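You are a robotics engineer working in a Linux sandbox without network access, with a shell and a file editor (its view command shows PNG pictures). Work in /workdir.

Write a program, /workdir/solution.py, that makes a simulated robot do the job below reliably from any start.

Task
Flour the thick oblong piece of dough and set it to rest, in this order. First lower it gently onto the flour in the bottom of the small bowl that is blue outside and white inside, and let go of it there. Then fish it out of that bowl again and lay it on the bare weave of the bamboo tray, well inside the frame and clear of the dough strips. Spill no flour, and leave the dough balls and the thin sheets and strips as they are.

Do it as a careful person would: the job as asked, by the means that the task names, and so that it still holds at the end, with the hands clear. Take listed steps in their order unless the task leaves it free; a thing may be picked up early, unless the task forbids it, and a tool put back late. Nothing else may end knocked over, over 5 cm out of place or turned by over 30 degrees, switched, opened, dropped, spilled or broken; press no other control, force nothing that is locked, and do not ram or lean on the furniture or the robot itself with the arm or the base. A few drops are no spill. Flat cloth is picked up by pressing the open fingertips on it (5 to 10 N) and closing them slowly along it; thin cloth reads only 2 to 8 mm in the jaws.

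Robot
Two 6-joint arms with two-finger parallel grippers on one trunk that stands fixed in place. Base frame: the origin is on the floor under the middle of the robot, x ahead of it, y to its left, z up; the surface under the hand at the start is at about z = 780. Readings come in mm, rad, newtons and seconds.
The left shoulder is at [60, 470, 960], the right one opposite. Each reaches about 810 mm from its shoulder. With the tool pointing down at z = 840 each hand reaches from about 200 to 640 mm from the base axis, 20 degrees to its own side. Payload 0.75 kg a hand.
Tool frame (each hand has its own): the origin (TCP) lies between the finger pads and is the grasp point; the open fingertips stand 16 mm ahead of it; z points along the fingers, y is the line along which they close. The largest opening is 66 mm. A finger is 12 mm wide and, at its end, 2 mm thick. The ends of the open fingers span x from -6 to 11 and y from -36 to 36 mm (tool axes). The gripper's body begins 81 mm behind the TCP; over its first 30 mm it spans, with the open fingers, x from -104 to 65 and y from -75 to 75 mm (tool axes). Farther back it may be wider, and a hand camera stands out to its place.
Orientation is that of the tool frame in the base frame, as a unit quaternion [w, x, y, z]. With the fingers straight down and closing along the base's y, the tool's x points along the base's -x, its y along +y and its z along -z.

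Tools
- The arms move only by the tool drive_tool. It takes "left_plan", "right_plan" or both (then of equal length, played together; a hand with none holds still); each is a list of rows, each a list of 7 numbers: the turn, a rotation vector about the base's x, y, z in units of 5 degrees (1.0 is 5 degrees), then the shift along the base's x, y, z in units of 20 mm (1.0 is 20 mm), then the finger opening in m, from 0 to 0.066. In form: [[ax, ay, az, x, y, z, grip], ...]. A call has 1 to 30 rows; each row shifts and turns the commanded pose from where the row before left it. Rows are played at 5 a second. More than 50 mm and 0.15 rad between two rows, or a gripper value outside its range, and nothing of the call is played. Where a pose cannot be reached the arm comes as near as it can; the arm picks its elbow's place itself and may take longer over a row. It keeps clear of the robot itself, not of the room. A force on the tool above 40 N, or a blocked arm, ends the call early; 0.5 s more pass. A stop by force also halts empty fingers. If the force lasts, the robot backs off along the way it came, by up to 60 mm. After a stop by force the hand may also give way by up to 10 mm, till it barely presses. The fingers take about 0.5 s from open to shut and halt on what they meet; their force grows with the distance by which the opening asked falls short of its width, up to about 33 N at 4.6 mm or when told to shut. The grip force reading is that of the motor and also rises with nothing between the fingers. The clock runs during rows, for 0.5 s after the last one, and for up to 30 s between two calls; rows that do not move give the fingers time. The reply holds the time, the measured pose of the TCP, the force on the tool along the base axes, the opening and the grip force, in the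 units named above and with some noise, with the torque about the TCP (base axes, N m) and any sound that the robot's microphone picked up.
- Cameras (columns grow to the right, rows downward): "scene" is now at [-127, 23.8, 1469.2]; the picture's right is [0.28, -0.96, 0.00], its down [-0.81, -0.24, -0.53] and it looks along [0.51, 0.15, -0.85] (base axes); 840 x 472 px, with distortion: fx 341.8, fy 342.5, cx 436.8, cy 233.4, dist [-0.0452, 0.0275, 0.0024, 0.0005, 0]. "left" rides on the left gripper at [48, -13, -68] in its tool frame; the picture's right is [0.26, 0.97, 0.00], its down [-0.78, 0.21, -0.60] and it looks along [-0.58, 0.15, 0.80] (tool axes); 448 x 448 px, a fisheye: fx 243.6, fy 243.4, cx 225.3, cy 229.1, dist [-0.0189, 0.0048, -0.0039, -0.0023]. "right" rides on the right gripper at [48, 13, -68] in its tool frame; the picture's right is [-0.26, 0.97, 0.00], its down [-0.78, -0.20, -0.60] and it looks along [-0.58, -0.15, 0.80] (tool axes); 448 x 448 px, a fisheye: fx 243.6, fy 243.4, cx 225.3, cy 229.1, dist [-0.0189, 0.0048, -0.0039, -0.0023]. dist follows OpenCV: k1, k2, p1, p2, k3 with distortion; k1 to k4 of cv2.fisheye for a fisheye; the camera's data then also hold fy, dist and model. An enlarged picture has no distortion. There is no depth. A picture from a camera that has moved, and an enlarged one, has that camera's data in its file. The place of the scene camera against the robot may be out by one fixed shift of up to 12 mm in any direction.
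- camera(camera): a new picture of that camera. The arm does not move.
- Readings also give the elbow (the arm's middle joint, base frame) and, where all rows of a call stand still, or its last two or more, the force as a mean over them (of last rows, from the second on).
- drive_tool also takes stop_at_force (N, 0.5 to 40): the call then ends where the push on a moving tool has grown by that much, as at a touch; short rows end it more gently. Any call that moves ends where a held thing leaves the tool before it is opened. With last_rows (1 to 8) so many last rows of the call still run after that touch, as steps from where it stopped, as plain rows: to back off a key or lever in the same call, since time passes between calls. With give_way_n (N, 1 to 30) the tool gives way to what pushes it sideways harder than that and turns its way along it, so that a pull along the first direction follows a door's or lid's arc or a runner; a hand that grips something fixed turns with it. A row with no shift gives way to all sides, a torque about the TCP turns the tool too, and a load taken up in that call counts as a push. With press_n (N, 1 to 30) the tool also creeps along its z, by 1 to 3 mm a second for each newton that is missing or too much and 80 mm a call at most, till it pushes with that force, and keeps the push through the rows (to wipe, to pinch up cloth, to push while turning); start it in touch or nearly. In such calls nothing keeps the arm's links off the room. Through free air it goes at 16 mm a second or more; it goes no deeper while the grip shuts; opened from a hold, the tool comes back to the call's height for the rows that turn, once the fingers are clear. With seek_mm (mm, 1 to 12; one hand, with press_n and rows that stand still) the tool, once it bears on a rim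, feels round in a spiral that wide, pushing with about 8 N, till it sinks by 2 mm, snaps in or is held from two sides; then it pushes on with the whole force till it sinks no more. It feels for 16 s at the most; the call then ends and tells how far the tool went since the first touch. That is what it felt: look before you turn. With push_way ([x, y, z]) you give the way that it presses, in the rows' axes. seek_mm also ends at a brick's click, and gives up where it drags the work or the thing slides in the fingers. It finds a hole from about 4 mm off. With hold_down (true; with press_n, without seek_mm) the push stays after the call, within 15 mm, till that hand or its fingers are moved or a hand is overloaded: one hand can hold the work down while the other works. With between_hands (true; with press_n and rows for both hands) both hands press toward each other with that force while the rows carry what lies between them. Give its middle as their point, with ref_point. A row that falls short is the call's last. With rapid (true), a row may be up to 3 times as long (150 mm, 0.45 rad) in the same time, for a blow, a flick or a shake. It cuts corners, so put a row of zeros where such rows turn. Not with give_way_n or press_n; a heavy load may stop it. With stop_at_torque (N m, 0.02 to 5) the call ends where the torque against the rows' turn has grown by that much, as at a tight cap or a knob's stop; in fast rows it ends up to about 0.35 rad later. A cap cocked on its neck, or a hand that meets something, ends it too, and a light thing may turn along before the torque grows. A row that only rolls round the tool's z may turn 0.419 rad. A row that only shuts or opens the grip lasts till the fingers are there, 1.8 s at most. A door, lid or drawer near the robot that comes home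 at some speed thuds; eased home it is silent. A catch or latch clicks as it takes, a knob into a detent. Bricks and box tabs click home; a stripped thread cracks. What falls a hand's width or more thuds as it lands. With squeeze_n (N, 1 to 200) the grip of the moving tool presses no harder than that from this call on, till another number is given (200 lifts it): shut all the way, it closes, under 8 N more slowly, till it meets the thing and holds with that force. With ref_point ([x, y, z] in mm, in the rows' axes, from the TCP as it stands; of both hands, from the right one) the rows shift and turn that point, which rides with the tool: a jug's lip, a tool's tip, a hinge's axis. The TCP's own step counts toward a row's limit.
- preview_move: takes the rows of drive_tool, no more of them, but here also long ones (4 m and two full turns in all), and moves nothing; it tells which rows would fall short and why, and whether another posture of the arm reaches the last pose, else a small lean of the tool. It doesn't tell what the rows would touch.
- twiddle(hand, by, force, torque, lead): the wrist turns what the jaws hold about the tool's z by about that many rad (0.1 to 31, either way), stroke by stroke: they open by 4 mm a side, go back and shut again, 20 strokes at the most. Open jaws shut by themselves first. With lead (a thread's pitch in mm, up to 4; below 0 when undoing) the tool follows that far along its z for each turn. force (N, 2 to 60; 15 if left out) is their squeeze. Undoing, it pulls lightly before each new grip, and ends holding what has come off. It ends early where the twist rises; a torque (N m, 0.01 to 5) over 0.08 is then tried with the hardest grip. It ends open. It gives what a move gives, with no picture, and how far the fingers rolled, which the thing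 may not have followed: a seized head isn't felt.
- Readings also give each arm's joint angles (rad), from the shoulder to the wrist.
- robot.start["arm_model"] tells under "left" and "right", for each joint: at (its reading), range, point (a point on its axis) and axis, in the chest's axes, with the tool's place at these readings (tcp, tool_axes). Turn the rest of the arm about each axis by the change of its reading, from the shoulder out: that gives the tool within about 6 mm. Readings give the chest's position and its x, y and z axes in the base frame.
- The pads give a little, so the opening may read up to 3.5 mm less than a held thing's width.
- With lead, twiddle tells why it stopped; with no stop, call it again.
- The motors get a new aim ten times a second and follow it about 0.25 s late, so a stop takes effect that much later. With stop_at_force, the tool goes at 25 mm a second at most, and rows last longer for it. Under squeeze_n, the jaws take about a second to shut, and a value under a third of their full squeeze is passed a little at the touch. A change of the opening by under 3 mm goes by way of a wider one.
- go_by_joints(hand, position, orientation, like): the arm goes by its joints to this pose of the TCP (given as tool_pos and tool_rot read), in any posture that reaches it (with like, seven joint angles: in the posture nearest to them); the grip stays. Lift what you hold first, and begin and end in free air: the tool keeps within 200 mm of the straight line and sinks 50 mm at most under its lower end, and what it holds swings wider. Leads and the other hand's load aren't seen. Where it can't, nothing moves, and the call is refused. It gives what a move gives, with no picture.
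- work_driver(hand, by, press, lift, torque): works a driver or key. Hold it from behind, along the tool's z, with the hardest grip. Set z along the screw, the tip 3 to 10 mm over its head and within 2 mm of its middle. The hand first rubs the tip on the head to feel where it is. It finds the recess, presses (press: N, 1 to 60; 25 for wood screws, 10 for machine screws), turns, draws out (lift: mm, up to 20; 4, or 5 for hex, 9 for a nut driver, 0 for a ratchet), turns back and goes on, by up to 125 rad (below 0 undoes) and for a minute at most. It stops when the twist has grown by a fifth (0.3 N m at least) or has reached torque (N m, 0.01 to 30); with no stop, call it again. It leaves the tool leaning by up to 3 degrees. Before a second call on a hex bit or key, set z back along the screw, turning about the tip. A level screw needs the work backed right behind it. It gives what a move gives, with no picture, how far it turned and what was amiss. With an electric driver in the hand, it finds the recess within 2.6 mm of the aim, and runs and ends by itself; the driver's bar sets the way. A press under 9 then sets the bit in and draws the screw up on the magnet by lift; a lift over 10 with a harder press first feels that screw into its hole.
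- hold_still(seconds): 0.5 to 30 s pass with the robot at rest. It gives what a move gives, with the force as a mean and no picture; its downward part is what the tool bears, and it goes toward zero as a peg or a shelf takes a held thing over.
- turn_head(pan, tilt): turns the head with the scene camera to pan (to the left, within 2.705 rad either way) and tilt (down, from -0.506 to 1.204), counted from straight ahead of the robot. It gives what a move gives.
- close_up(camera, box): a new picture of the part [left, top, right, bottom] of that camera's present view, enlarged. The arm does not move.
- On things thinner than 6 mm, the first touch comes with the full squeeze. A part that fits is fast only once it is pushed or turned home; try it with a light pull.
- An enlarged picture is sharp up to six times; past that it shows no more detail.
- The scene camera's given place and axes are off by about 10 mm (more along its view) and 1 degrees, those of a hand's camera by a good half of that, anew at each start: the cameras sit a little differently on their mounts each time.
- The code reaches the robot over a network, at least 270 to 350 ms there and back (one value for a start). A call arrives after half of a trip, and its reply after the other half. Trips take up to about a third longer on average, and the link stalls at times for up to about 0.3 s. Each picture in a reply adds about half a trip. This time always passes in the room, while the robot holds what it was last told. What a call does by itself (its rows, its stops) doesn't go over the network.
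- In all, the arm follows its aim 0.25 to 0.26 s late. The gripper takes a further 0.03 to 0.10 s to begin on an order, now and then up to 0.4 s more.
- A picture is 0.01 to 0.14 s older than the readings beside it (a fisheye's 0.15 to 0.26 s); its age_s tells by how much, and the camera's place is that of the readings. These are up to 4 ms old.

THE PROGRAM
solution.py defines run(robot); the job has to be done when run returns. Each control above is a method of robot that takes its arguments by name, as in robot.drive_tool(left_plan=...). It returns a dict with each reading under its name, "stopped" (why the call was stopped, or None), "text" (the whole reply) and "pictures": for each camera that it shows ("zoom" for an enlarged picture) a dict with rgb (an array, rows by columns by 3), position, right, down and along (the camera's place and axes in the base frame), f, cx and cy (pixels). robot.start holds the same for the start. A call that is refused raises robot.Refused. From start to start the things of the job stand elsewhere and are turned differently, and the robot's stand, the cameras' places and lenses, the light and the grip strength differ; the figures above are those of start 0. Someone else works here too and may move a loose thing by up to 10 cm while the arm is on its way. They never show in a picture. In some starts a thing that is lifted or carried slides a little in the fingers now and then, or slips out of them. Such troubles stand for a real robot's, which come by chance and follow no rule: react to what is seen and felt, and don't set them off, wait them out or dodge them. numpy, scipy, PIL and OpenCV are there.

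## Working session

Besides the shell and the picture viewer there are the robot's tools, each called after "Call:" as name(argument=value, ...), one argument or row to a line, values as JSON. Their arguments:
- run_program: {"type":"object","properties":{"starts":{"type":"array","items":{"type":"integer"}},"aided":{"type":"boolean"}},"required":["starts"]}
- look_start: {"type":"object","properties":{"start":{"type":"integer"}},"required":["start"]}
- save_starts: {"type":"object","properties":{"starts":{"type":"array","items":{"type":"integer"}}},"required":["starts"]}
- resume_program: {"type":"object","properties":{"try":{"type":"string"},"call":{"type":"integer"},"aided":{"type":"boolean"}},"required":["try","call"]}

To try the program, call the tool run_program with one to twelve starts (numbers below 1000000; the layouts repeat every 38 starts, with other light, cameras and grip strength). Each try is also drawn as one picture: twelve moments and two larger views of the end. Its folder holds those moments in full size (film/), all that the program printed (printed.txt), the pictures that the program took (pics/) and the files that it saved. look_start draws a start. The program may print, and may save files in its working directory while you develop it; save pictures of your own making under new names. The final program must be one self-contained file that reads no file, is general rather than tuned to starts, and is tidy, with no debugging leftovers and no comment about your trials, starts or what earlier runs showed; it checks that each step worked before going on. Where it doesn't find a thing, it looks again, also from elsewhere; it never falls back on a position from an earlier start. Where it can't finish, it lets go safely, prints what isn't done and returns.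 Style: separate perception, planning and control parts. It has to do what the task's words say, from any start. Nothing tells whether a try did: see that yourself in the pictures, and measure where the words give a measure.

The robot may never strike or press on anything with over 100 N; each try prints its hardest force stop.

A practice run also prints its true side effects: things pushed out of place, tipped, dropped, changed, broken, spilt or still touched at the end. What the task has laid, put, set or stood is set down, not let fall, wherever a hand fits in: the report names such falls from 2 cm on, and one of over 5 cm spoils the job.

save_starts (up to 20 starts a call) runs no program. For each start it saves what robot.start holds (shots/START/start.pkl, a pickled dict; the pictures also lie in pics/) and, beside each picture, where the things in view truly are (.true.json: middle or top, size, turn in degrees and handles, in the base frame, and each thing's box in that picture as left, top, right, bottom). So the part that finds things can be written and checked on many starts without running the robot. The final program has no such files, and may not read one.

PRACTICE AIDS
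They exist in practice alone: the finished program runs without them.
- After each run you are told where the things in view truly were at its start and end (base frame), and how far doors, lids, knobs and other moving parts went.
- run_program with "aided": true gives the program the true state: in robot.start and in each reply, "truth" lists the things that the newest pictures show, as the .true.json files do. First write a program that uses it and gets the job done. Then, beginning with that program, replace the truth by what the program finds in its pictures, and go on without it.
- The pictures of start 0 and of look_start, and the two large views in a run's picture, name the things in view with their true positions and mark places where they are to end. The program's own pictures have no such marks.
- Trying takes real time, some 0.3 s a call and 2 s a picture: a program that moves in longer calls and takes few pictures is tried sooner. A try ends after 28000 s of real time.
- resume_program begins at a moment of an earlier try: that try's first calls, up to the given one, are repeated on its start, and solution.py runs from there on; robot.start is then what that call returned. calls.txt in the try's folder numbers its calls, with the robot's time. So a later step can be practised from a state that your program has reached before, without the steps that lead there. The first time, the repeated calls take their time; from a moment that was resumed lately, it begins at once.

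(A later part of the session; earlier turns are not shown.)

```bash
cd /workdir && sed -n 520,950p solution.py
```

```text
    contour = max(contours, key=cv2.contourArea, default=None)
    if contour is None or np.sum(mask[filled(top, contour)]) < 500 or yellowest - plain < 0.15:
        return None
    return Dough(top.place(contour[:, 0]), bowl)


def find_weave(top):
    """The outline of the tray's bare weave, which leaves out the frame and the strips, or None."""
    rgb = cv2.GaussianBlur(top.rgb, (0, 0), 2.0)
    found = []
    for contour, sharpness in sharp_outlines(top, warmth(rgb), (70000, 160000), 0.04):
        width, length = box_sides(top, contour)
        pale = np.median(rgb[filled(top, contour), 0]) > np.median(rgb[top.seen, 0])
        if pale and 280 < width < 380 and 300 < length < 460:
            found.append((sharpness, top.place(contour[:, 0])))
    return max(found, key=lambda item: item[0], default=(0.0, None))[1]


def bare_table(top):
    """Where the dark wood of the table shows."""
    green = cv2.GaussianBlur(top.rgb[..., 1], (0, 0), 2.0)
    front = top.seen & (np.abs(top.xy - TABLE_FRONT) < (80, 300)).all(-1)
    return top.seen & (green < 1.6 * np.median(green[front]) + 8)


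def lies_as_before(before, now, outline):
    """Whether the weave shows the same pattern in two views, where the arm does not hide it."""
    tops = [TopView(view, middle_of(outline), 220.0, WEAVE_Z, 2.0) for view in (before, now)]
    a, b = (ndimage.gaussian_laplace(log_colour(top.rgb[..., 0]), 1.5) for top in tops)
    ab, aa, bb = (ndimage.gaussian_filter(product, 8.0) for product in (a * b, a * a, b * b))
    inside = ndimage.binary_erosion(tops[0].mask(outline), iterations=10)
    return np.mean((ab > 0.6 * np.sqrt(aa * bb))[inside]) > 0.2


def strand_pattern(view, centre, half):
    """The weave's light and dark strands from above, without the evenly spaced holes between them."""
    top = TopView(view, centre, half, WEAVE_Z, 2.0)
    shade = cv2.morphologyEx(cv2.GaussianBlur(log_colour(top.rgb[..., 0]), (0, 0), 0.7), cv2.MORPH_CLOSE, disc(2))
    detail = cv2.GaussianBlur(shade, (0, 0), 1.0) - cv2.GaussianBlur(shade, (0, 0), 2.0)
    return np.tanh(100 * detail) * ndimage.binary_erosion(top.seen, iterations=3)


def find_spot(view, other, place):
    """Where a view shows the spot of the weave that the other shows at the place, or None if that is unclear."""
    spot, around = strand_pattern(other, place, 110.0), strand_pattern(view, place, 180.0)
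    warps = [cv2.getRotationMatrix2D((len(spot) / 2,) * 2, degrees, scale)
             for degrees in np.linspace(-6.0, 6.0, 9) for scale in np.linspace(0.9, 1.1, 11)]
    patterns = (cv2.warpAffine(spot, warp, spot.shape) for warp in warps)
    match = np.max([cv2.matchTemplate(around, pattern, cv2.TM_CCORR) for pattern in patterns], axis=0).ravel()
    places = grid(place, 70.0, 2.0)
    best = places[match.argmax()]
    return best if match.max() > 1.35 * match[np.linalg.norm(places - best, axis=1) > 12].max() else None


def depth_inside(outline, points):
    """How far each point lies inside an outline; negative outside."""
    polygon = cv2.approxPolyDP(outline.astype(np.float32), 1.5, True)
    return np.array([cv2.pointPolygonTest(polygon, (float(x), float(y)), True) for x, y in points])


class Scene:
    """What one picture of the head camera shows of the table."""

    CENTRE = np.array([600.0, 130.0])
    HALF = np.array([480.0, 650.0])

    def __init__(self, view):
        self.view = view
        self.top = TopView(view, self.CENTRE, self.HALF, TABLE_Z + DOUGH_THICKNESS, 2.0)
        self.bowl = find_bowl(view, TABLE_FRONT, (300.0, 500.0))
        self.weave = find_weave(self.top)
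        self.complete = self.bowl is not None and self.weave is not None

    def dough(self, shoulders, expected):
        """The dough, looked for wherever a hand could get to, or None."""
        in_bowl = find_dough_in_bowl(self.view, self.bowl)
        if in_bowl is not None and expected is not None and np.linalg.norm(expected - self.bowl) < 150:
            return in_bowl
        in_the_open = find_dough(self.top, 0.45, shoulders[:, :2], 750.0)
        return in_bowl if in_the_open is None else in_the_open

    def free_room(self, dough):
        """A map of the distance to things other than the table, the tray and the dough itself."""
        free = bare_table(self.top) | (np.linalg.norm(self.top.xy - dough, axis=-1) < DOUGH_RADIUS + 10)
        return ndimage.distance_transform_edt(free) * self.top.step


# ======================================================================
# Planning
# ======================================================================

Grasp = namedtuple("Grasp", "place yaw width")
Site = namedtuple("Site", "place z in_bowl crease", defaults=[None])
Crease = namedtuple("Crease", "offset yaw")      # the line where the jaws let go, from the middle of the bowl

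OPEN_LEAN = np.radians(30.0)     # the most that the fingers lean on open ground
BOWL_LEAN = np.radians(20.0)     # and in the bowl, where more would bring the hand onto the rim
LEAN_SLACK = np.radians(6.0)     # allowed on top where a close look moves the goal
CREASE_WIDTH = 24.0              # the most that the fold spreads at the fingertips' level once it is let go


def site_at(scene, place):
    if np.linalg.norm(place - scene.bowl) < 50:
        return Site(scene.bowl, BOWL_Z, True)
    on_tray = depth_inside(cv2.convexHull(np.float32(scene.weave)), [place])[0] > 0
    return Site(place, WEAVE_Z if on_tray else TABLE_Z, False)


def posture(arm, site, yaw):
    """Axes and least lean of a hand whose level jaws close across the yaw."""
    tips = at_height(site.place, site.z)
    middle = outward_yaw(arm, site.place) + np.pi
    heading = middle + wrap(yaw - middle, np.pi)
    for lean in np.radians(np.arange(0.0, 45.0, 0.5)):
        axes = tool_axes(heading, -lean)
        if arm.spare_reach(tips, axes) >= 0:
            break
    return axes, lean


def outward_yaw(arm, place):
    return bearing(place - arm.shoulder[:2])


def lean_at(arm, site, yaw=None):
    return posture(arm, site, outward_yaw(arm, site.place) if yaw is None else yaw)[1]


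def can_work_at(arm, site, yaw=None):
    return lean_at(arm, site, yaw) <= (BOWL_LEAN if site.in_bowl else OPEN_LEAN)


def yaw_for(arms, site):
    """The way to lay the dough so that each of the arms that can work there does so with little lean."""
    arms = [arm for arm in arms if can_work_at(arm, site)] or arms[:1]

    def cost(yaw):
        turns = [wrap(yaw - outward_yaw(arm, site.place), np.pi) for arm in arms]
        return max(lean_at(arm, site, yaw) for arm in arms) + 0.02 * np.sum(np.square(turns))

    return min(np.radians(np.arange(0.0, 180.0, 5.0)), key=cost)


def span_across(outline, place, yaw, band):
    """The dough's two edges along the closing line, within a band about that line."""
    along, across = ((outline - place) @ np.array([direction(yaw), direction(yaw + np.pi / 2)]).T).T
    across = across[np.abs(along) < band]
    return (across.min(), across.max()) if len(across) else (-FULL_GAP, FULL_GAP)


def centred_grasp(outline, place, yaw, band):
    low, high = span_across(outline, place, yaw, band)
    return Grasp(place + direction(yaw + np.pi / 2) * (low + high) / 2, yaw, high - low)


def plan_grasp(dough, crease=None):
    """Across the dough where it is narrowest near its middle; in a bowl, always across its length."""
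    outline, bowl = dough
    middle = middle_of(outline)
    yaws = np.radians(np.arange(0.0, 180.0, 2.0))
    if bowl is not None:
        moments = cv2.moments(cv2.convexHull((outline - middle).astype(np.float32)))
        yaws = [bearing((moments["mu20"] - moments["mu02"], 2 * moments["mu11"])) / 2]
    grasps = [centred_grasp(outline, middle + shift * direction(yaw), yaw, 8.0)
              for yaw in yaws for shift in np.arange(-12.0, 12.1, 2.0)]
    best = min(grasps, key=lambda grasp: grasp.width + 0.03 * np.sum((grasp.place - middle) ** 2))
    return best if crease is None else onto_crease(best, bowl, crease)


def onto_crease(grasp, bowl, crease):
    """The grasp moved to where the jaws let go, which is more exact, unless the dough has shifted since."""
    across = direction(crease.yaw + np.pi / 2)
    shift = (bowl + crease.offset - grasp.place) @ across
    if abs(shift) > 8 or abs(wrap(grasp.yaw - crease.yaw, np.pi)) > 0.25:
        return grasp
    return Grasp(grasp.place + shift * across, crease.yaw, min(grasp.width, CREASE_WIDTH))


def overreach(arm, places):
    return np.maximum(0.0, np.linalg.norm(places - arm.shoulder[:2], axis=-1) - arm.kinematics.reach + 10)


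def tray_site(arms, weave):
    """A place on the bare weave, far from the frame and the strips and in easy reach."""
    places = grid(middle_of(weave), 220.0, 8.0)
    room = depth_inside(weave, places)
    strain = np.min([overreach(arm, places) for arm in arms], axis=0)
    score = np.minimum(room, 90 + 0.4 * (room - 90)) - 0.004 * strain ** 2
    return Site(places[np.argmax(score)], WEAVE_Z, False)


def relay_site(arms, scene, dough):
    """Bare table where one hand can leave the dough for the other."""
    places = grid(TABLE_FRONT + (50.0, 0.0), (70.0, 200.0), 8.0)
    room = lookup(scene.free_room(dough), scene.top.pixel(places)[None])[0]
    room = np.minimum(room, np.linalg.norm(places - scene.bowl, axis=1) - RIM_RADIUS - 15)
    score = np.minimum(room, 75 + 0.1 * (room - 75)) - sum(0.002 * overreach(arm, places) ** 2 for arm in arms)
    return Site(places[np.argmax(score)], TABLE_Z, False)


def detour(scene, start, goal):
    """A point to pass on the way, so that the load stays over the table and the tray."""
    top = scene.top
    free = bare_table(top) | (np.linalg.norm(top.xy - start, axis=-1) < DOUGH_RADIUS + 10)
    free |= ndimage.distance_transform_edt(~top.mask(scene.weave)) * top.step < 50
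    sight = at_height(scene.bowl, RIM_Z) - scene.view.position
    behind_bowl = scene.bowl + sight[:2] * (TABLE_Z - RIM_Z) / sight[2]
    free |= np.linalg.norm(top.xy - behind_bowl, axis=-1) < RIM_RADIUS + 22
    room = ndimage.distance_transform_edt(free) * top.step
    points = grid((start + goal) / 2, np.abs(goal - start) / 2, 15.0)
    cost = 0.0
    for end in (start, goal):
        leg = np.linspace(end, points, 20)
        crowding = np.maximum(0.0, 1 - lookup(room, top.pixel(leg)) / 90).mean(0)
        cost = cost + np.linalg.norm(points - end, axis=1) * (1 + 4 * crowding)
    return points[np.argmin(cost)]


# ======================================================================
# Control: the arms and the head
# ======================================================================

class Link:
    """The robot with its newest readings."""

    def __init__(self, robot):
        self.robot = robot
        self.readings = robot.start

    def call(self, name, **arguments):
        try:
            reply = getattr(self.robot, name)(**arguments)
        except self.robot.Refused as refusal:
            raise Trouble(f"{name} was refused: {refusal}") from refusal
        if "left_tool_pos" in reply:
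            self.readings = reply
        return reply

    def picture(self, camera, box=None):
        if box is None:
            return self.call("camera", camera=camera)["pictures"][camera]
        return self.call("close_up", camera=camera, box=box)["pictures"]["zoom"]


class Arm:
    """Brings the fingertips to true poses, allowing for the play that friction gives the joints."""

    PLAY = np.array([0.006, 0.042, 0.018, 0.009, 0.011, 0.006]) / 2
    ROW_SHIFT = 45.0
    ROW_TURN = 0.14
    MOST_LEAN = np.radians(45.0)
    FULL_SQUEEZE = 200.0     # N
    HOLDING_SQUEEZE = 2.0
    PINCH_SQUEEZE = 4.0
    HOLDING_GAP = 7.0        # a squeeze that goes on past this presses a ridge out below the fingertips
    NECK_GAP = 8.6           # here the jaws meet a fold that has been held before
    PINCH_GAP = 4.5          # jaws that get this close with no force are empty
    LEAST_GAP = 3.0
    JAW_STEP = 3.6           # a row; the jaws do not follow steps under 3 mm

    def __init__(self, link, side):
        self.link, self.side = link, side
        self.kinematics = Kinematics(link.readings, side)
        self.shoulder = self.kinematics.shoulder
        self.camera = HandCamera(link.readings["pictures"][side], *self._read_tcp())
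        self.error = HandError(self.shoulder)
        self.calibrated = False
        self.lead = np.zeros(6)          # how far each joint's aim is ahead of it, within its play
        self.asked_gap = self.sent_gap = FULL_GAP
        self.asked_squeeze = self.sent_squeeze = self.FULL_SQUEEZE
        self.holding = False
        self.parked = False

    def _reading(self, name):
        return np.array(self.link.readings[f"{self.side}_{name}"], float)

    def _read_tcp(self):
        return self._reading("tool_pos"), Rotation.from_quat(np.roll(self._reading("tool_rot"), -1)).as_matrix()

    def _joints(self):
        return self.kinematics.inverse(*self._read_tcp(), self._reading("joint angles")[self.kinematics.used])

    @property
    def pose(self):
        tcp, axes = self._read_tcp()
        return self.error.to_true(tcp + axes @ TIPS, axes)

    @property
    def tips(self):
        return self.pose[0]

    @property
    def gap(self):
        return float(np.clip(self._reading("finger_gap"), 0.0, FULL_GAP))

    @property
    def slack(self):
        """Whether the jaws have closed as far as asked and press on nothing."""
        return self.gap < self.asked_gap + 1 and self._reading("finger_force") < 0.45

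    def spare_reach(self, tips, axes):
        return self.kinematics.spare_reach(*self.error.to_read(tips, axes))

    def shoot(self, box=None):
        return Shot(self.link.picture(self.side, box), self.gap, self.holding)

    def view(self, shot, error=None):
        pose = (error or self.error).to_true(*self.camera.read_pose(shot.picture))
        view = View(shot.picture, self.camera.pose(*pose))
        view.clear = self.camera.clear_pixels(view, shot.gap, shot.loaded)
        return view

    def _path(self, tips, axes, step):
        """TCP poses, as they should read, along a straight line; the wrist rolls within its range."""
        ends = []
        for place, turn in (self.pose, (tips, axes)):
            heading, tilt = split_axes(turn)
            middle = bearing(place - self.shoulder) + np.pi
            ends.append(np.r_[place, tilt, middle + wrap(heading - middle)])
        change = ends[1] - ends[0]
        count = int(max(np.linalg.norm(change[:3]) / step, np.linalg.norm(change[3:]) / 0.1)) + 1
        for state in np.linspace(*ends, count + 1)[1:]:
            place, turn = self.error.to_read(state[:3], rotation(state[3:6]) @ tool_axes(state[6]))
            turn = self.kinematics.lean_out(place, turn)
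            yield place - turn @ TIPS, turn

    def _rows(self, shift, turn=np.zeros(3)):
        count = int(max(np.linalg.norm(shift) / self.ROW_SHIFT, np.linalg.norm(turn) / self.ROW_TURN)) + 1
        return [np.r_[np.degrees(turn) / 5, shift / 20] / count] * count

    def _with_jaws(self, rows):
        """The rows with an opening that goes slowly to the asked one, and more rows where that takes longer."""
        count = max(1, int(abs(self.asked_gap - self.sent_gap) / self.JAW_STEP))
        rows = rows + [np.zeros(6)] * (count - len(rows))
        gaps = np.interp(np.arange(len(rows)) + 1, [0, count], [self.sent_gap, self.asked_gap])
        return np.c_[rows, gaps / 1000].tolist()

    def _is_harmless(self, stop):
        """Dough that yields is reported as having left the jaws, and a stretched arm's friction as a level force."""
        stretched = self.spare_reach(*self.pose) < 15 and abs(self._reading("force")[2]) < 15
        return "left the tool" in stop or ("force" in stop and stretched)

    def _drive(self, rows):
        """Plays the rows. False if they were cut short with nothing amiss."""
        rows, jaw_range = self._with_jaws(rows), sorted((self.sent_gap, self.asked_gap))
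        unchanged = (self.sent_gap, self.sent_squeeze) == (self.asked_gap, self.asked_squeeze)
        options = {} if unchanged else {"squeeze_n": self.asked_squeeze}
        self.sent_gap, self.sent_squeeze, self.parked = self.asked_gap, self.asked_squeeze, False
        for first in range(0, len(rows), 30):
            plan = {f"{self.side}_plan": rows[first:first + 30]}
            stop = self.link.call("drive_tool", **plan, **options)["stopped"]
            if stop:
                self.link.call("hold_still", seconds=0.5)
                self.lead, self.sent_gap = np.zeros(6), np.clip(self.gap, *jaw_range)
            if stop and not self._is_harmless(stop):
                raise Trouble(f"the {self.side} arm {stop}")
            tightened = self.holding and self._tighten_if_slack()
            if stop or tightened:
                return False
        return True

    def _tighten_if_slack(self):
        if self.slack:
            self.link.call("hold_still", seconds=0.5)
        if not self.slack:
            return False
        if self.asked_gap <= self.PINCH_GAP:
            self.holding = False
            raise Lost(f"the {self.side} hand has lost the dough")
        self.asked_gap = self.LEAST_GAP
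        self._drive([np.zeros(6)] * 4)
        return True

    def _go(self, tips, axes, step):
        kinematics = self.kinematics
        (tcp, turn), joints = self._read_tcp(), self._joints()
        lead, run, rows = self.lead, np.zeros(6), []
        ahead = kinematics.forward(joints)[2] @ lead
        rest = joints
        for next_tcp, next_turn in self._path(tips, axes, step):
            joints = kinematics.inverse(next_tcp, next_turn, joints)
            change = np.where(np.abs(joints - rest) > 0.0008 + 0.1 * self.PLAY, joints - rest, 0.0)
            rest = rest + change
            run = np.where(change * run < 0, 0.0, run) + change
            lead = np.where(change != 0, np.sign(change) * self.PLAY, lead)
            next_ahead = kinematics.forward(joints)[2] @ lead
            extra = next_ahead - ahead
            rows += self._rows(next_tcp - tcp + extra[:3],
                               rotation_vector(next_turn @ turn.T) + extra[3:] / kinematics.LEVER)
            tcp, turn, ahead = next_tcp, next_turn, next_ahead
        if not self._drive(rows):
            return False
        short = joints - self._joints()
        dragged = np.abs(run) > np.abs(short) + 0.002
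        self.lead = np.where(dragged, lead, np.clip(lead + short, -self.PLAY, self.PLAY))
        return True

    def move(self, tips, axes, step=30.0):
        """Goes straight to a pose, by about `step` a row, leaning out where the arm is too short."""
        if -self.kinematics.lean_out(tips, axes)[2, 2] < np.cos(self.MOST_LEAN):
            raise Trouble(f"the place is too far for the {self.side} hand")
        if not any(self._go(tips, axes, step) for _ in range(3)) or np.linalg.norm(self.tips - tips) > 45:
            raise Trouble(f"the {self.side} hand did not get to its place")

    def rise(self, z, step=15.0):
        tips, axes = self.pose
        if tips[2] < z - 3:
            self.move(at_height(tips, z), axes, step)

    def _work_jaws(self, gap):
        self.asked_gap = gap
        if not any(self._drive([]) or abs(self.gap - gap) < 3 for _ in range(4)):
            raise Trouble(f"the {self.side} hand's jaws do not move")

    def _hold(self, gap, squeeze):
        self.asked_gap, self.asked_squeeze, self.holding = gap, squeeze, True
        self._drive([])

    def grip(self, gap):
        """Slides the fingers together to the gap, then holds with a light squeeze."""
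        self._work_jaws(gap)
        self._hold(self.HOLDING_GAP, self.HOLDING_SQUEEZE)

    def pinch(self):
        """Closes on a standing fold by steps, so as not to jolt it, then follows the yielding dough with a squeeze.

        The jaws follow by jerks, so the squeeze is eased before the dough leaves the ground.
        """
        for steps in (2, 1, 0):
            self._work_jaws(self.NECK_GAP + steps * self.JAW_STEP)
        for squeeze in (self.PINCH_SQUEEZE, self.PINCH_SQUEEZE, self.HOLDING_SQUEEZE):
```

```bash
cd /workdir && sed -n 950,1372p solution.py
```

```text
        for squeeze in (self.PINCH_SQUEEZE, self.PINCH_SQUEEZE, self.HOLDING_SQUEEZE):
            self._hold(self.PINCH_GAP, squeeze)

    def let_go(self, gap):
        self.holding, self.sent_gap, self.asked_squeeze = False, self.gap, self.FULL_SQUEEZE
        self._work_jaws(gap)
        if self.gap < gap / 2:
            raise Trouble(f"the {self.side} hand did not open")

    def ease_down(self, z, lowest):
        """Sinks to just above z, then by small steps till the fingertips rest lightly on something.

        Returns whether they did so above the lowest level.
        """
        self.sink(self.tips[2] - z - 3)
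        pressed = max(0.0, self.tips[2] - z - 4)
        while pressed < 2.5:
            aim = self.tips[2] - 2.0
            if aim < lowest - 1:
                return False
            self.sink(2.0)
            short = self.tips[2] - aim
            pressed = pressed + short if short > 1.0 else 0.0
        self.sink(1.0 - pressed)
        return True

    def sink_to(self, z):
        """Sinks by small steps to z, unless something bears the hand before."""
        allowed = self.tips[2] - z + 7
        while self.tips[2] > z + 1 and allowed > 0:
            depth = min(4.0, self.tips[2] - z)
            self.sink(depth)
            allowed -= depth

    def sink(self, depth):
        """Lowers the aim straight down, which leaves the joints' play as it is."""
        count = int(abs(depth) / 4) + 1
        self._drive(self._rows(-depth / count * UP) * count)

    def park(self):
        """Up and aside, out of the head camera's sight of the table."""
        if not self.parked:
            self.rise(RIM_Z + 60)
            place = self.shoulder + [240.0, 90.0 * np.sign(self.shoulder[1]), 80.0]
            self.move(place, tool_axes(np.pi), 40.0)
            self.parked = True


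class Head:
    """The head camera. Its aim is trued on a thing whose place a hand has measured."""

    POSES = ((0.1, 0.85), (-0.1, 0.95), (0.3, 0.8))
    WORK_AREA = ((200, 0), (260, -330), (500, -420), (260, 330), (520, 740), (1000, 400))

    def __init__(self, link):
        self.link = link
        self.poses = cycle(self.POSES)
        self.box = None
        self.correction = np.eye(3)

    def look_elsewhere(self):
        pan, tilt = next(self.poses)
        self.link.call("turn_head", pan=pan, tilt=tilt)
        self.box = View(self.link.picture("scene")).box_around(at_height(self.WORK_AREA, TABLE_Z))

    def shoot(self):
        if self.box is None:
            self.look_elsewhere()
        return self.link.picture("scene", self.box)

    def view(self, picture):
        position, axes = camera_pose(picture)
        return View(picture, (position, self.correction @ axes))

    def true_up(self, view, seen, measured):
        a, b = ((point - view.position) / np.linalg.norm(point - view.position) for point in (seen, measured))
        self.correction = rotation(np.cross(a, b)) @ self.correction


# ======================================================================
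# Control: what a hand does
# ======================================================================

CARRY_Z = RIM_Z + 26.0
BOWL_GAP = 38.0          # jaws opened this far stay clear of the bowl's wall
FOLD_GAP = 14.0          # jaws closed this far have raised a fold, whose sides are about to meet
FOLD_WIDTH = 38.0        # a dough that looks narrower than this stands in a fold


def look_for(arm, name, find):
    """What `find` makes out in the hand's view; at need the hand rises and looks again."""
    for z in (0.0, CARRY_Z + 30, CARRY_Z + 100):
        arm.rise(z)
        found = find(arm.view(arm.shoot()))
        if found is not None:
            return found
    raise Trouble(f"the {arm.side} hand does not see the {name}")


def see_bowl(arm, near):
    return look_for(arm, "bowl", lambda view: find_rim(view, near)).middle


def sight_rim(arm, shot, near, errors):
    """The rim in a shot, under that error of the hand which shows it best, or None."""
    found = [(find_rim(view, near), view) for view in (arm.view(shot, error) for error in errors)]
    rim, view = max(found, key=lambda item: len(item[0].points) if item[0] else 0)
    return rim and Sighting(shot.picture, (rim.points - view.position) @ view.axes, rim.middle)


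def fit_hand(arm, shots, bowl, errors):
    """The hand's error and the bowl's middle that suit the shots."""
    arm.camera.calibrate(shots)
    for least in (2, 3, 3):
        sightings = list(filter(None, (sight_rim(arm, shot, bowl, errors) for shot in shots)))
        if len(sightings) < least:
            raise Trouble(f"the {arm.side} hand does not see the bowl's rim well enough")
        error, bowl, misfit = fit_hand_error(arm.camera, arm.shoulder, sightings, bowl)
        errors = [error]
    if misfit > 1.8:
        raise Trouble("the bowl's rim does not show alike from all sides")
    return error, bowl


def calibrate(arm, bowl, z):
    """Finds the true mount of the camera and the true tilt and height of the hand. Returns the bowl's place.

    The hand looks at the bowl's rim from four places above z, and follows a bowl that is found elsewhere.
    """
    guesses = [HandError(arm.shoulder, (roll, pitch, 0.0, 0.0)) for roll in (0, -4, 4) for pitch in (0, -4, 4, -8, 8)]
    shots = []
    for back, side, height, gap in ((50, 30, 85, 44), (40, -25, 45, 22), (45, 0, 28, 66), (15, 0, 24, 36)):
        arm.asked_gap = gap
        for _ in range(2):
            aimed_at, yaw = bowl, outward_yaw(arm, bowl)
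            place = bowl - back * direction(yaw) + side * direction(yaw + np.pi / 2)
            arm.move(at_height(place, z + height), tool_axes(yaw + np.pi))
            shot = arm.shoot()
            sighting = sight_rim(arm, shot, bowl, guesses)
            bowl = sighting.middle if sighting else bowl
            if np.linalg.norm(bowl - aimed_at) < 50:
                break
        shots.append(shot)
    arm.error, bowl = fit_hand(arm, shots, bowl, guesses)
    arm.calibrated = True
    arm.rise(CARRY_Z + 20)
    return bowl


def sight_weave(arm, scene, site):
    """A site on the tray as the empty hand's camera finds it, or else as the head's less exact one did."""
    arm.asked_gap = FULL_GAP
    arm.move(at_height(site.place, CARRY_Z + 50), posture(arm, site, outward_yaw(arm, site.place))[0])
    with suppress(Trouble):
        return site._replace(place=look_for(arm, "weave", lambda view: find_spot(view, scene.view, site.place)))
    return site


def see_dough(arm, site, radius):
    """The dough near a site, by the hand's camera."""
    def on_open_ground(view):
        top = TopView(view, site.place, radius + 50, site.z + 5, (view.position[2] - site.z) / 220)
        return find_dough(top, 0.33, [site.place], radius)

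    def in_bowl(view):
        """An enlarged picture is exposed for the white bowl, which glares in a plain one."""
        rim = find_rim(view, site.place)
        if rim is None:
            return None
        bottom = at_height(rim.middle + 58.0 * direction(np.arange(12) * np.pi / 6).T, BOWL_Z)
        close = arm.view(arm.shoot(view.box_around(bottom)))
        return find_dough_in_bowl(close, rim.middle) or find_dough_in_bowl(view, rim.middle)

    return look_for(arm, "dough", in_bowl if site.in_bowl else on_open_ground)


def hover(arm, site, yaw):
    """Takes the open hand high over a site and returns the dough that it sees there."""
    arm.asked_gap = BOWL_GAP if site.in_bowl else FULL_GAP
    arm.move(at_height(site.place, CARRY_Z + 30), posture(arm, site, yaw)[0])
    return see_dough(arm, site, 150.0)


def approach_dough(arm, site, yaw):
    """Comes down over the dough by stages, looking anew at each."""
    grasp = plan_grasp(hover(arm, site, yaw), site.crease)
    for z in (CARRY_Z,) if site.in_bowl else (CARRY_Z, site.z + 50, site.z + 30):
        site = site._replace(place=grasp.place)
        arm.move(at_height(site.place, z), posture(arm, site, grasp.yaw)[0], 10.0)
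        grasp = plan_grasp(see_dough(arm, site, 50.0), site.crease)
        if np.linalg.norm(grasp.place - site.place) > 20:
            raise Trouble("the dough is no longer where it was")
    return grasp, posture(arm, site._replace(place=grasp.place), grasp.yaw)[0]


def come_down(arm, place, z, axes, anew):
    """The joints' play leaves the hand a little off its place; coming down anew mends that."""
    if anew:
        arm.move(at_height(place, z + 15), axes, 5.0)
    arm.move(at_height(place, z), axes, 5.0)


def straddle(arm, site, grasp, axes):
    """Centres the open jaws just above the dough."""
    spare = (arm.asked_gap - grasp.width) / 2
    leeway = 1.3 if site.in_bowl else np.clip(0.6 * spare, 1.6, 3.0)
    for anew in (False, True, True, True):
        come_down(arm, grasp.place, site.z + 15, axes, anew)
        if spare < 4 and not site.in_bowl:
            outline = see_dough(arm, site._replace(place=grasp.place), 25.0).outline
            grasp = centred_grasp(outline, grasp.place, grasp.yaw, 14.0)
        if abs((arm.tips[:2] - grasp.place) @ direction(grasp.yaw + np.pi / 2)) < leeway:
            break


def touch_down(arm, z):
    if not arm.ease_down(z, z - 20):
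        raise Trouble("the fingertips did not meet the surface")


def pick(arm, site, yaw, misses, floured):
    """Takes the dough across its middle and lifts it.

    A flat dough is pushed together into a fold; a fold that already stands is only squeezed, and more
    closely once it has been in the bowl, since each hold leaves it thinner. In the bowl the fingers stay
    above the flour and close slowly right on the fold, since a dough that is dragged through the flour
    flicks it out. Each miss lets them go deeper.
    """
    grasp, axes = approach_dough(arm, site, yaw)
    arm.asked_gap = float(np.clip(grasp.width + 14, BOWL_GAP, FULL_GAP))
    if site.in_bowl:
        arm.move(at_height(grasp.place, RIM_Z - 8), axes, 8.0)
    straddle(arm, site, grasp, axes)
    standing = grasp.width < FOLD_WIDTH
    if site.in_bowl:
        arm.sink_to(site.z - 3 * min(misses, 2))
    elif standing and not misses:
        arm.sink_to(site.z + 4)
    else:
        touch_down(arm, site.z)
    if site.in_bowl or (standing and floured):
        arm.pinch()
    else:
        arm.grip(FOLD_GAP - 3 if standing else FOLD_GAP)
    arm.move(at_height(arm.tips, site.z + 42), axes, 7.0)
    arm.rise(CARRY_Z, 12.0)


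def carry(arm, via, site, yaw):
    arm.move(at_height(via, CARRY_Z), tool_axes(outward_yaw(arm, via) + np.pi), 25.0)
    arm.move(at_height(site.place, CARRY_Z), posture(arm, site, yaw)[0], 25.0)


def lower_into_bowl(arm, site, yaw):
    """Lowers the held dough onto the flour and lets go. Returns the site as the hand found it."""
    for z in (CARRY_Z - 4, RIM_Z + 10, RIM_Z - 15):
        for _ in range(4):
            site = site._replace(place=see_bowl(arm, site.place))
            axes, lean = posture(arm, site, yaw)
            if lean > BOWL_LEAN + LEAN_SLACK:
                raise Trouble(f"the bowl is too far for the {arm.side} hand")
            if np.linalg.norm(arm.tips[:2] - site.place) < 12:
                break
            arm.rise(CARRY_Z)
            arm.move(at_height(site.place, CARRY_Z), axes, 15.0)
        else:
            raise Trouble("the hand did not get over the middle of the bowl")
        arm.move(at_height(site.place, z), axes, 8.0)
    for anew in (False, True, True):
        come_down(arm, site.place, site.z + 13, axes, anew)
        if np.linalg.norm(arm.tips[:2] - site.place) < 3.5:
            break
    arm.sink_to(site.z)
    tips, axes = arm.pose
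    arm.let_go(BOWL_GAP)
    return site._replace(crease=Crease(tips[:2] - site.place, split_axes(axes)[0]))


def set_down(arm, site, yaw):
    """Leaves the held dough at the site under the hand. Returns where that was."""
    if site.in_bowl:
        return lower_into_bowl(arm, site, yaw)
    arm.move(at_height(site.place, site.z + 24), posture(arm, site, yaw)[0], 10.0)
    arm.sink_to(site.z + (8 if site.z == WEAVE_Z else 4))
    arm.let_go(FULL_GAP)
    return site


# ======================================================================
# The job
# ======================================================================

class Job:
    """Works in rounds: each clears the view, looks at the table and takes the job one stage on."""

    ROUNDS = 16

    def __init__(self, robot):
        link = Link(robot)
        self.arms = [Arm(link, side) for side in ("left", "right")]
        self.head = Head(link)
        self.floured = False
        self.troubles = 0            # rounds that ended in trouble
        self.misses = 0              # grips in a row that came up empty
        self.taken_from = None       # the site and the yaw of the newest pick
        self.left_at = None          # where the dough was set down, unless it has been lifted since
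        self.last_place = None       # where a hand last had it
        self.measured_bowl = None    # the bowl's place as a hand has just seen it

    def stand_back(self):
        """Puts a held dough back where it was taken and parks both arms."""
        for arm in self.arms:
            if arm.holding:
                site, yaw = self.taken_from
                arm.rise(CARRY_Z + 20)
                arm.move(at_height(site.place, CARRY_Z + 20), posture(arm, site, yaw)[0], 25.0)
                self.set_down(arm, site, yaw)
            elif min(arm.gap, arm.asked_gap) < 20:
                arm.let_go(max(arm.gap, BOWL_GAP))
            arm.park()

    def survey(self):
        picture = self.head.shoot()
        scene = Scene(self.head.view(picture))
        measured, self.measured_bowl = self.measured_bowl, None
        if scene.complete and measured is not None and np.linalg.norm(scene.bowl - measured) < 70:
            self.head.true_up(scene.view, at_height(scene.bowl, RIM_Z), at_height(measured, RIM_Z))
            scene = Scene(self.head.view(picture))
        if not scene.complete:
            self.head.look_elsewhere()
            raise Trouble("the bowl and the tray are not both in sight")
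        return scene

    def search_by_hand(self, scene):
        """The dough as a hand sees it, looking where the dough last was."""
        place, self.last_place = self.last_place, None
        if place is None:
            self.head.look_elsewhere()
            raise Trouble("the dough is not in sight")
        site = site_at(scene, place)
        arm = min(self.arms, key=lambda arm: (not arm.calibrated, lean_at(arm, site)))
        dough = hover(arm, site, outward_yaw(arm, site.place))
        arm.park()
        return dough

    def set_down(self, arm, site, yaw):
        self.left_at = set_down(arm, site, yaw)
        if site.in_bowl:
            self.measured_bowl = self.left_at.place
        arm.rise(CARRY_Z, 8.0)

    def pick(self, arm, site, yaw):
        self.taken_from = site, yaw
        try:
            pick(arm, site, yaw, self.misses, self.floured)
        except Lost:
            self.misses += 1
            raise
        self.misses, self.left_at = 0, None

    def transfer(self, arm, scene, source, yaw, goal):
        to_tray = goal.z == WEAVE_Z
        if to_tray:
            goal = sight_weave(arm, scene, goal)
        try:
            self.pick(arm, source, yaw)
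            yaw = yaw_for(sorted(self.arms, key=lambda other: other is not arm), goal)
            carry(arm, detour(scene, source.place, goal.place), goal, yaw)
            if to_tray and not lies_as_before(scene.view, self.head.view(self.head.shoot()), scene.weave):
                raise Trouble("the tray has been moved")
            self.set_down(arm, goal, yaw)
        finally:
            self.last_place = arm.tips[:2]

    def advance(self):
        """One round. True once the dough lies where it should."""
        self.stand_back()
        scene = self.survey()
        in_scene = scene.dough(np.array([arm.shoulder for arm in self.arms]), self.last_place)
        dough = in_scene or self.search_by_hand(scene)
        source, yaw = site_at(scene, middle_of(dough.outline)), plan_grasp(dough).yaw
        was_set_down = self.left_at is not None and self.left_at.z == source.z
        if was_set_down and source.in_bowl:
            self.floured, source = True, source._replace(crease=self.left_at.crease)
        if self.floured and was_set_down and in_scene and depth_inside(scene.weave, dough.outline).min() > 20:
            return True
        goal = tray_site(self.arms, scene.weave) if self.floured else site_at(scene, scene.bowl)
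        able = [arm for arm in self.arms if can_work_at(arm, source, yaw)]
        if not able:
            raise Trouble("the dough lies out of reach")
        arm = min(able, key=lambda arm: (not can_work_at(arm, goal), lean_at(arm, source, yaw)))
        if not arm.calibrated:
            self.measured_bowl = calibrate(arm, scene.bowl, RIM_Z + 10 * (self.troubles % 3))
        elif can_work_at(arm, goal):
            self.transfer(arm, scene, source, yaw, goal)
        else:
            self.transfer(arm, scene, source, yaw, relay_site(self.arms, scene, source.place))
        return False

    def give_up(self):
        for arm in self.arms:
            with suppress(Trouble):
                if arm.holding:
                    arm.ease_down(arm.tips[2] - 20, TABLE_Z)
                    arm.let_go(BOWL_GAP)
                arm.park()
        print("Not done: the dough is " + ("floured, but not" if self.floured else "neither floured nor")
              + " seen to rest well inside the tray.")

    def run(self):
        for _ in range(self.ROUNDS):
            try:
                if self.advance():
                    print("Done: the floured dough rests on the tray's bare weave.")
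                    return
            except Trouble as trouble:
                self.troubles += 1
                print(f"Looking again, since {trouble}.")
        self.give_up()


def run(robot):
    Job(robot).run()
```

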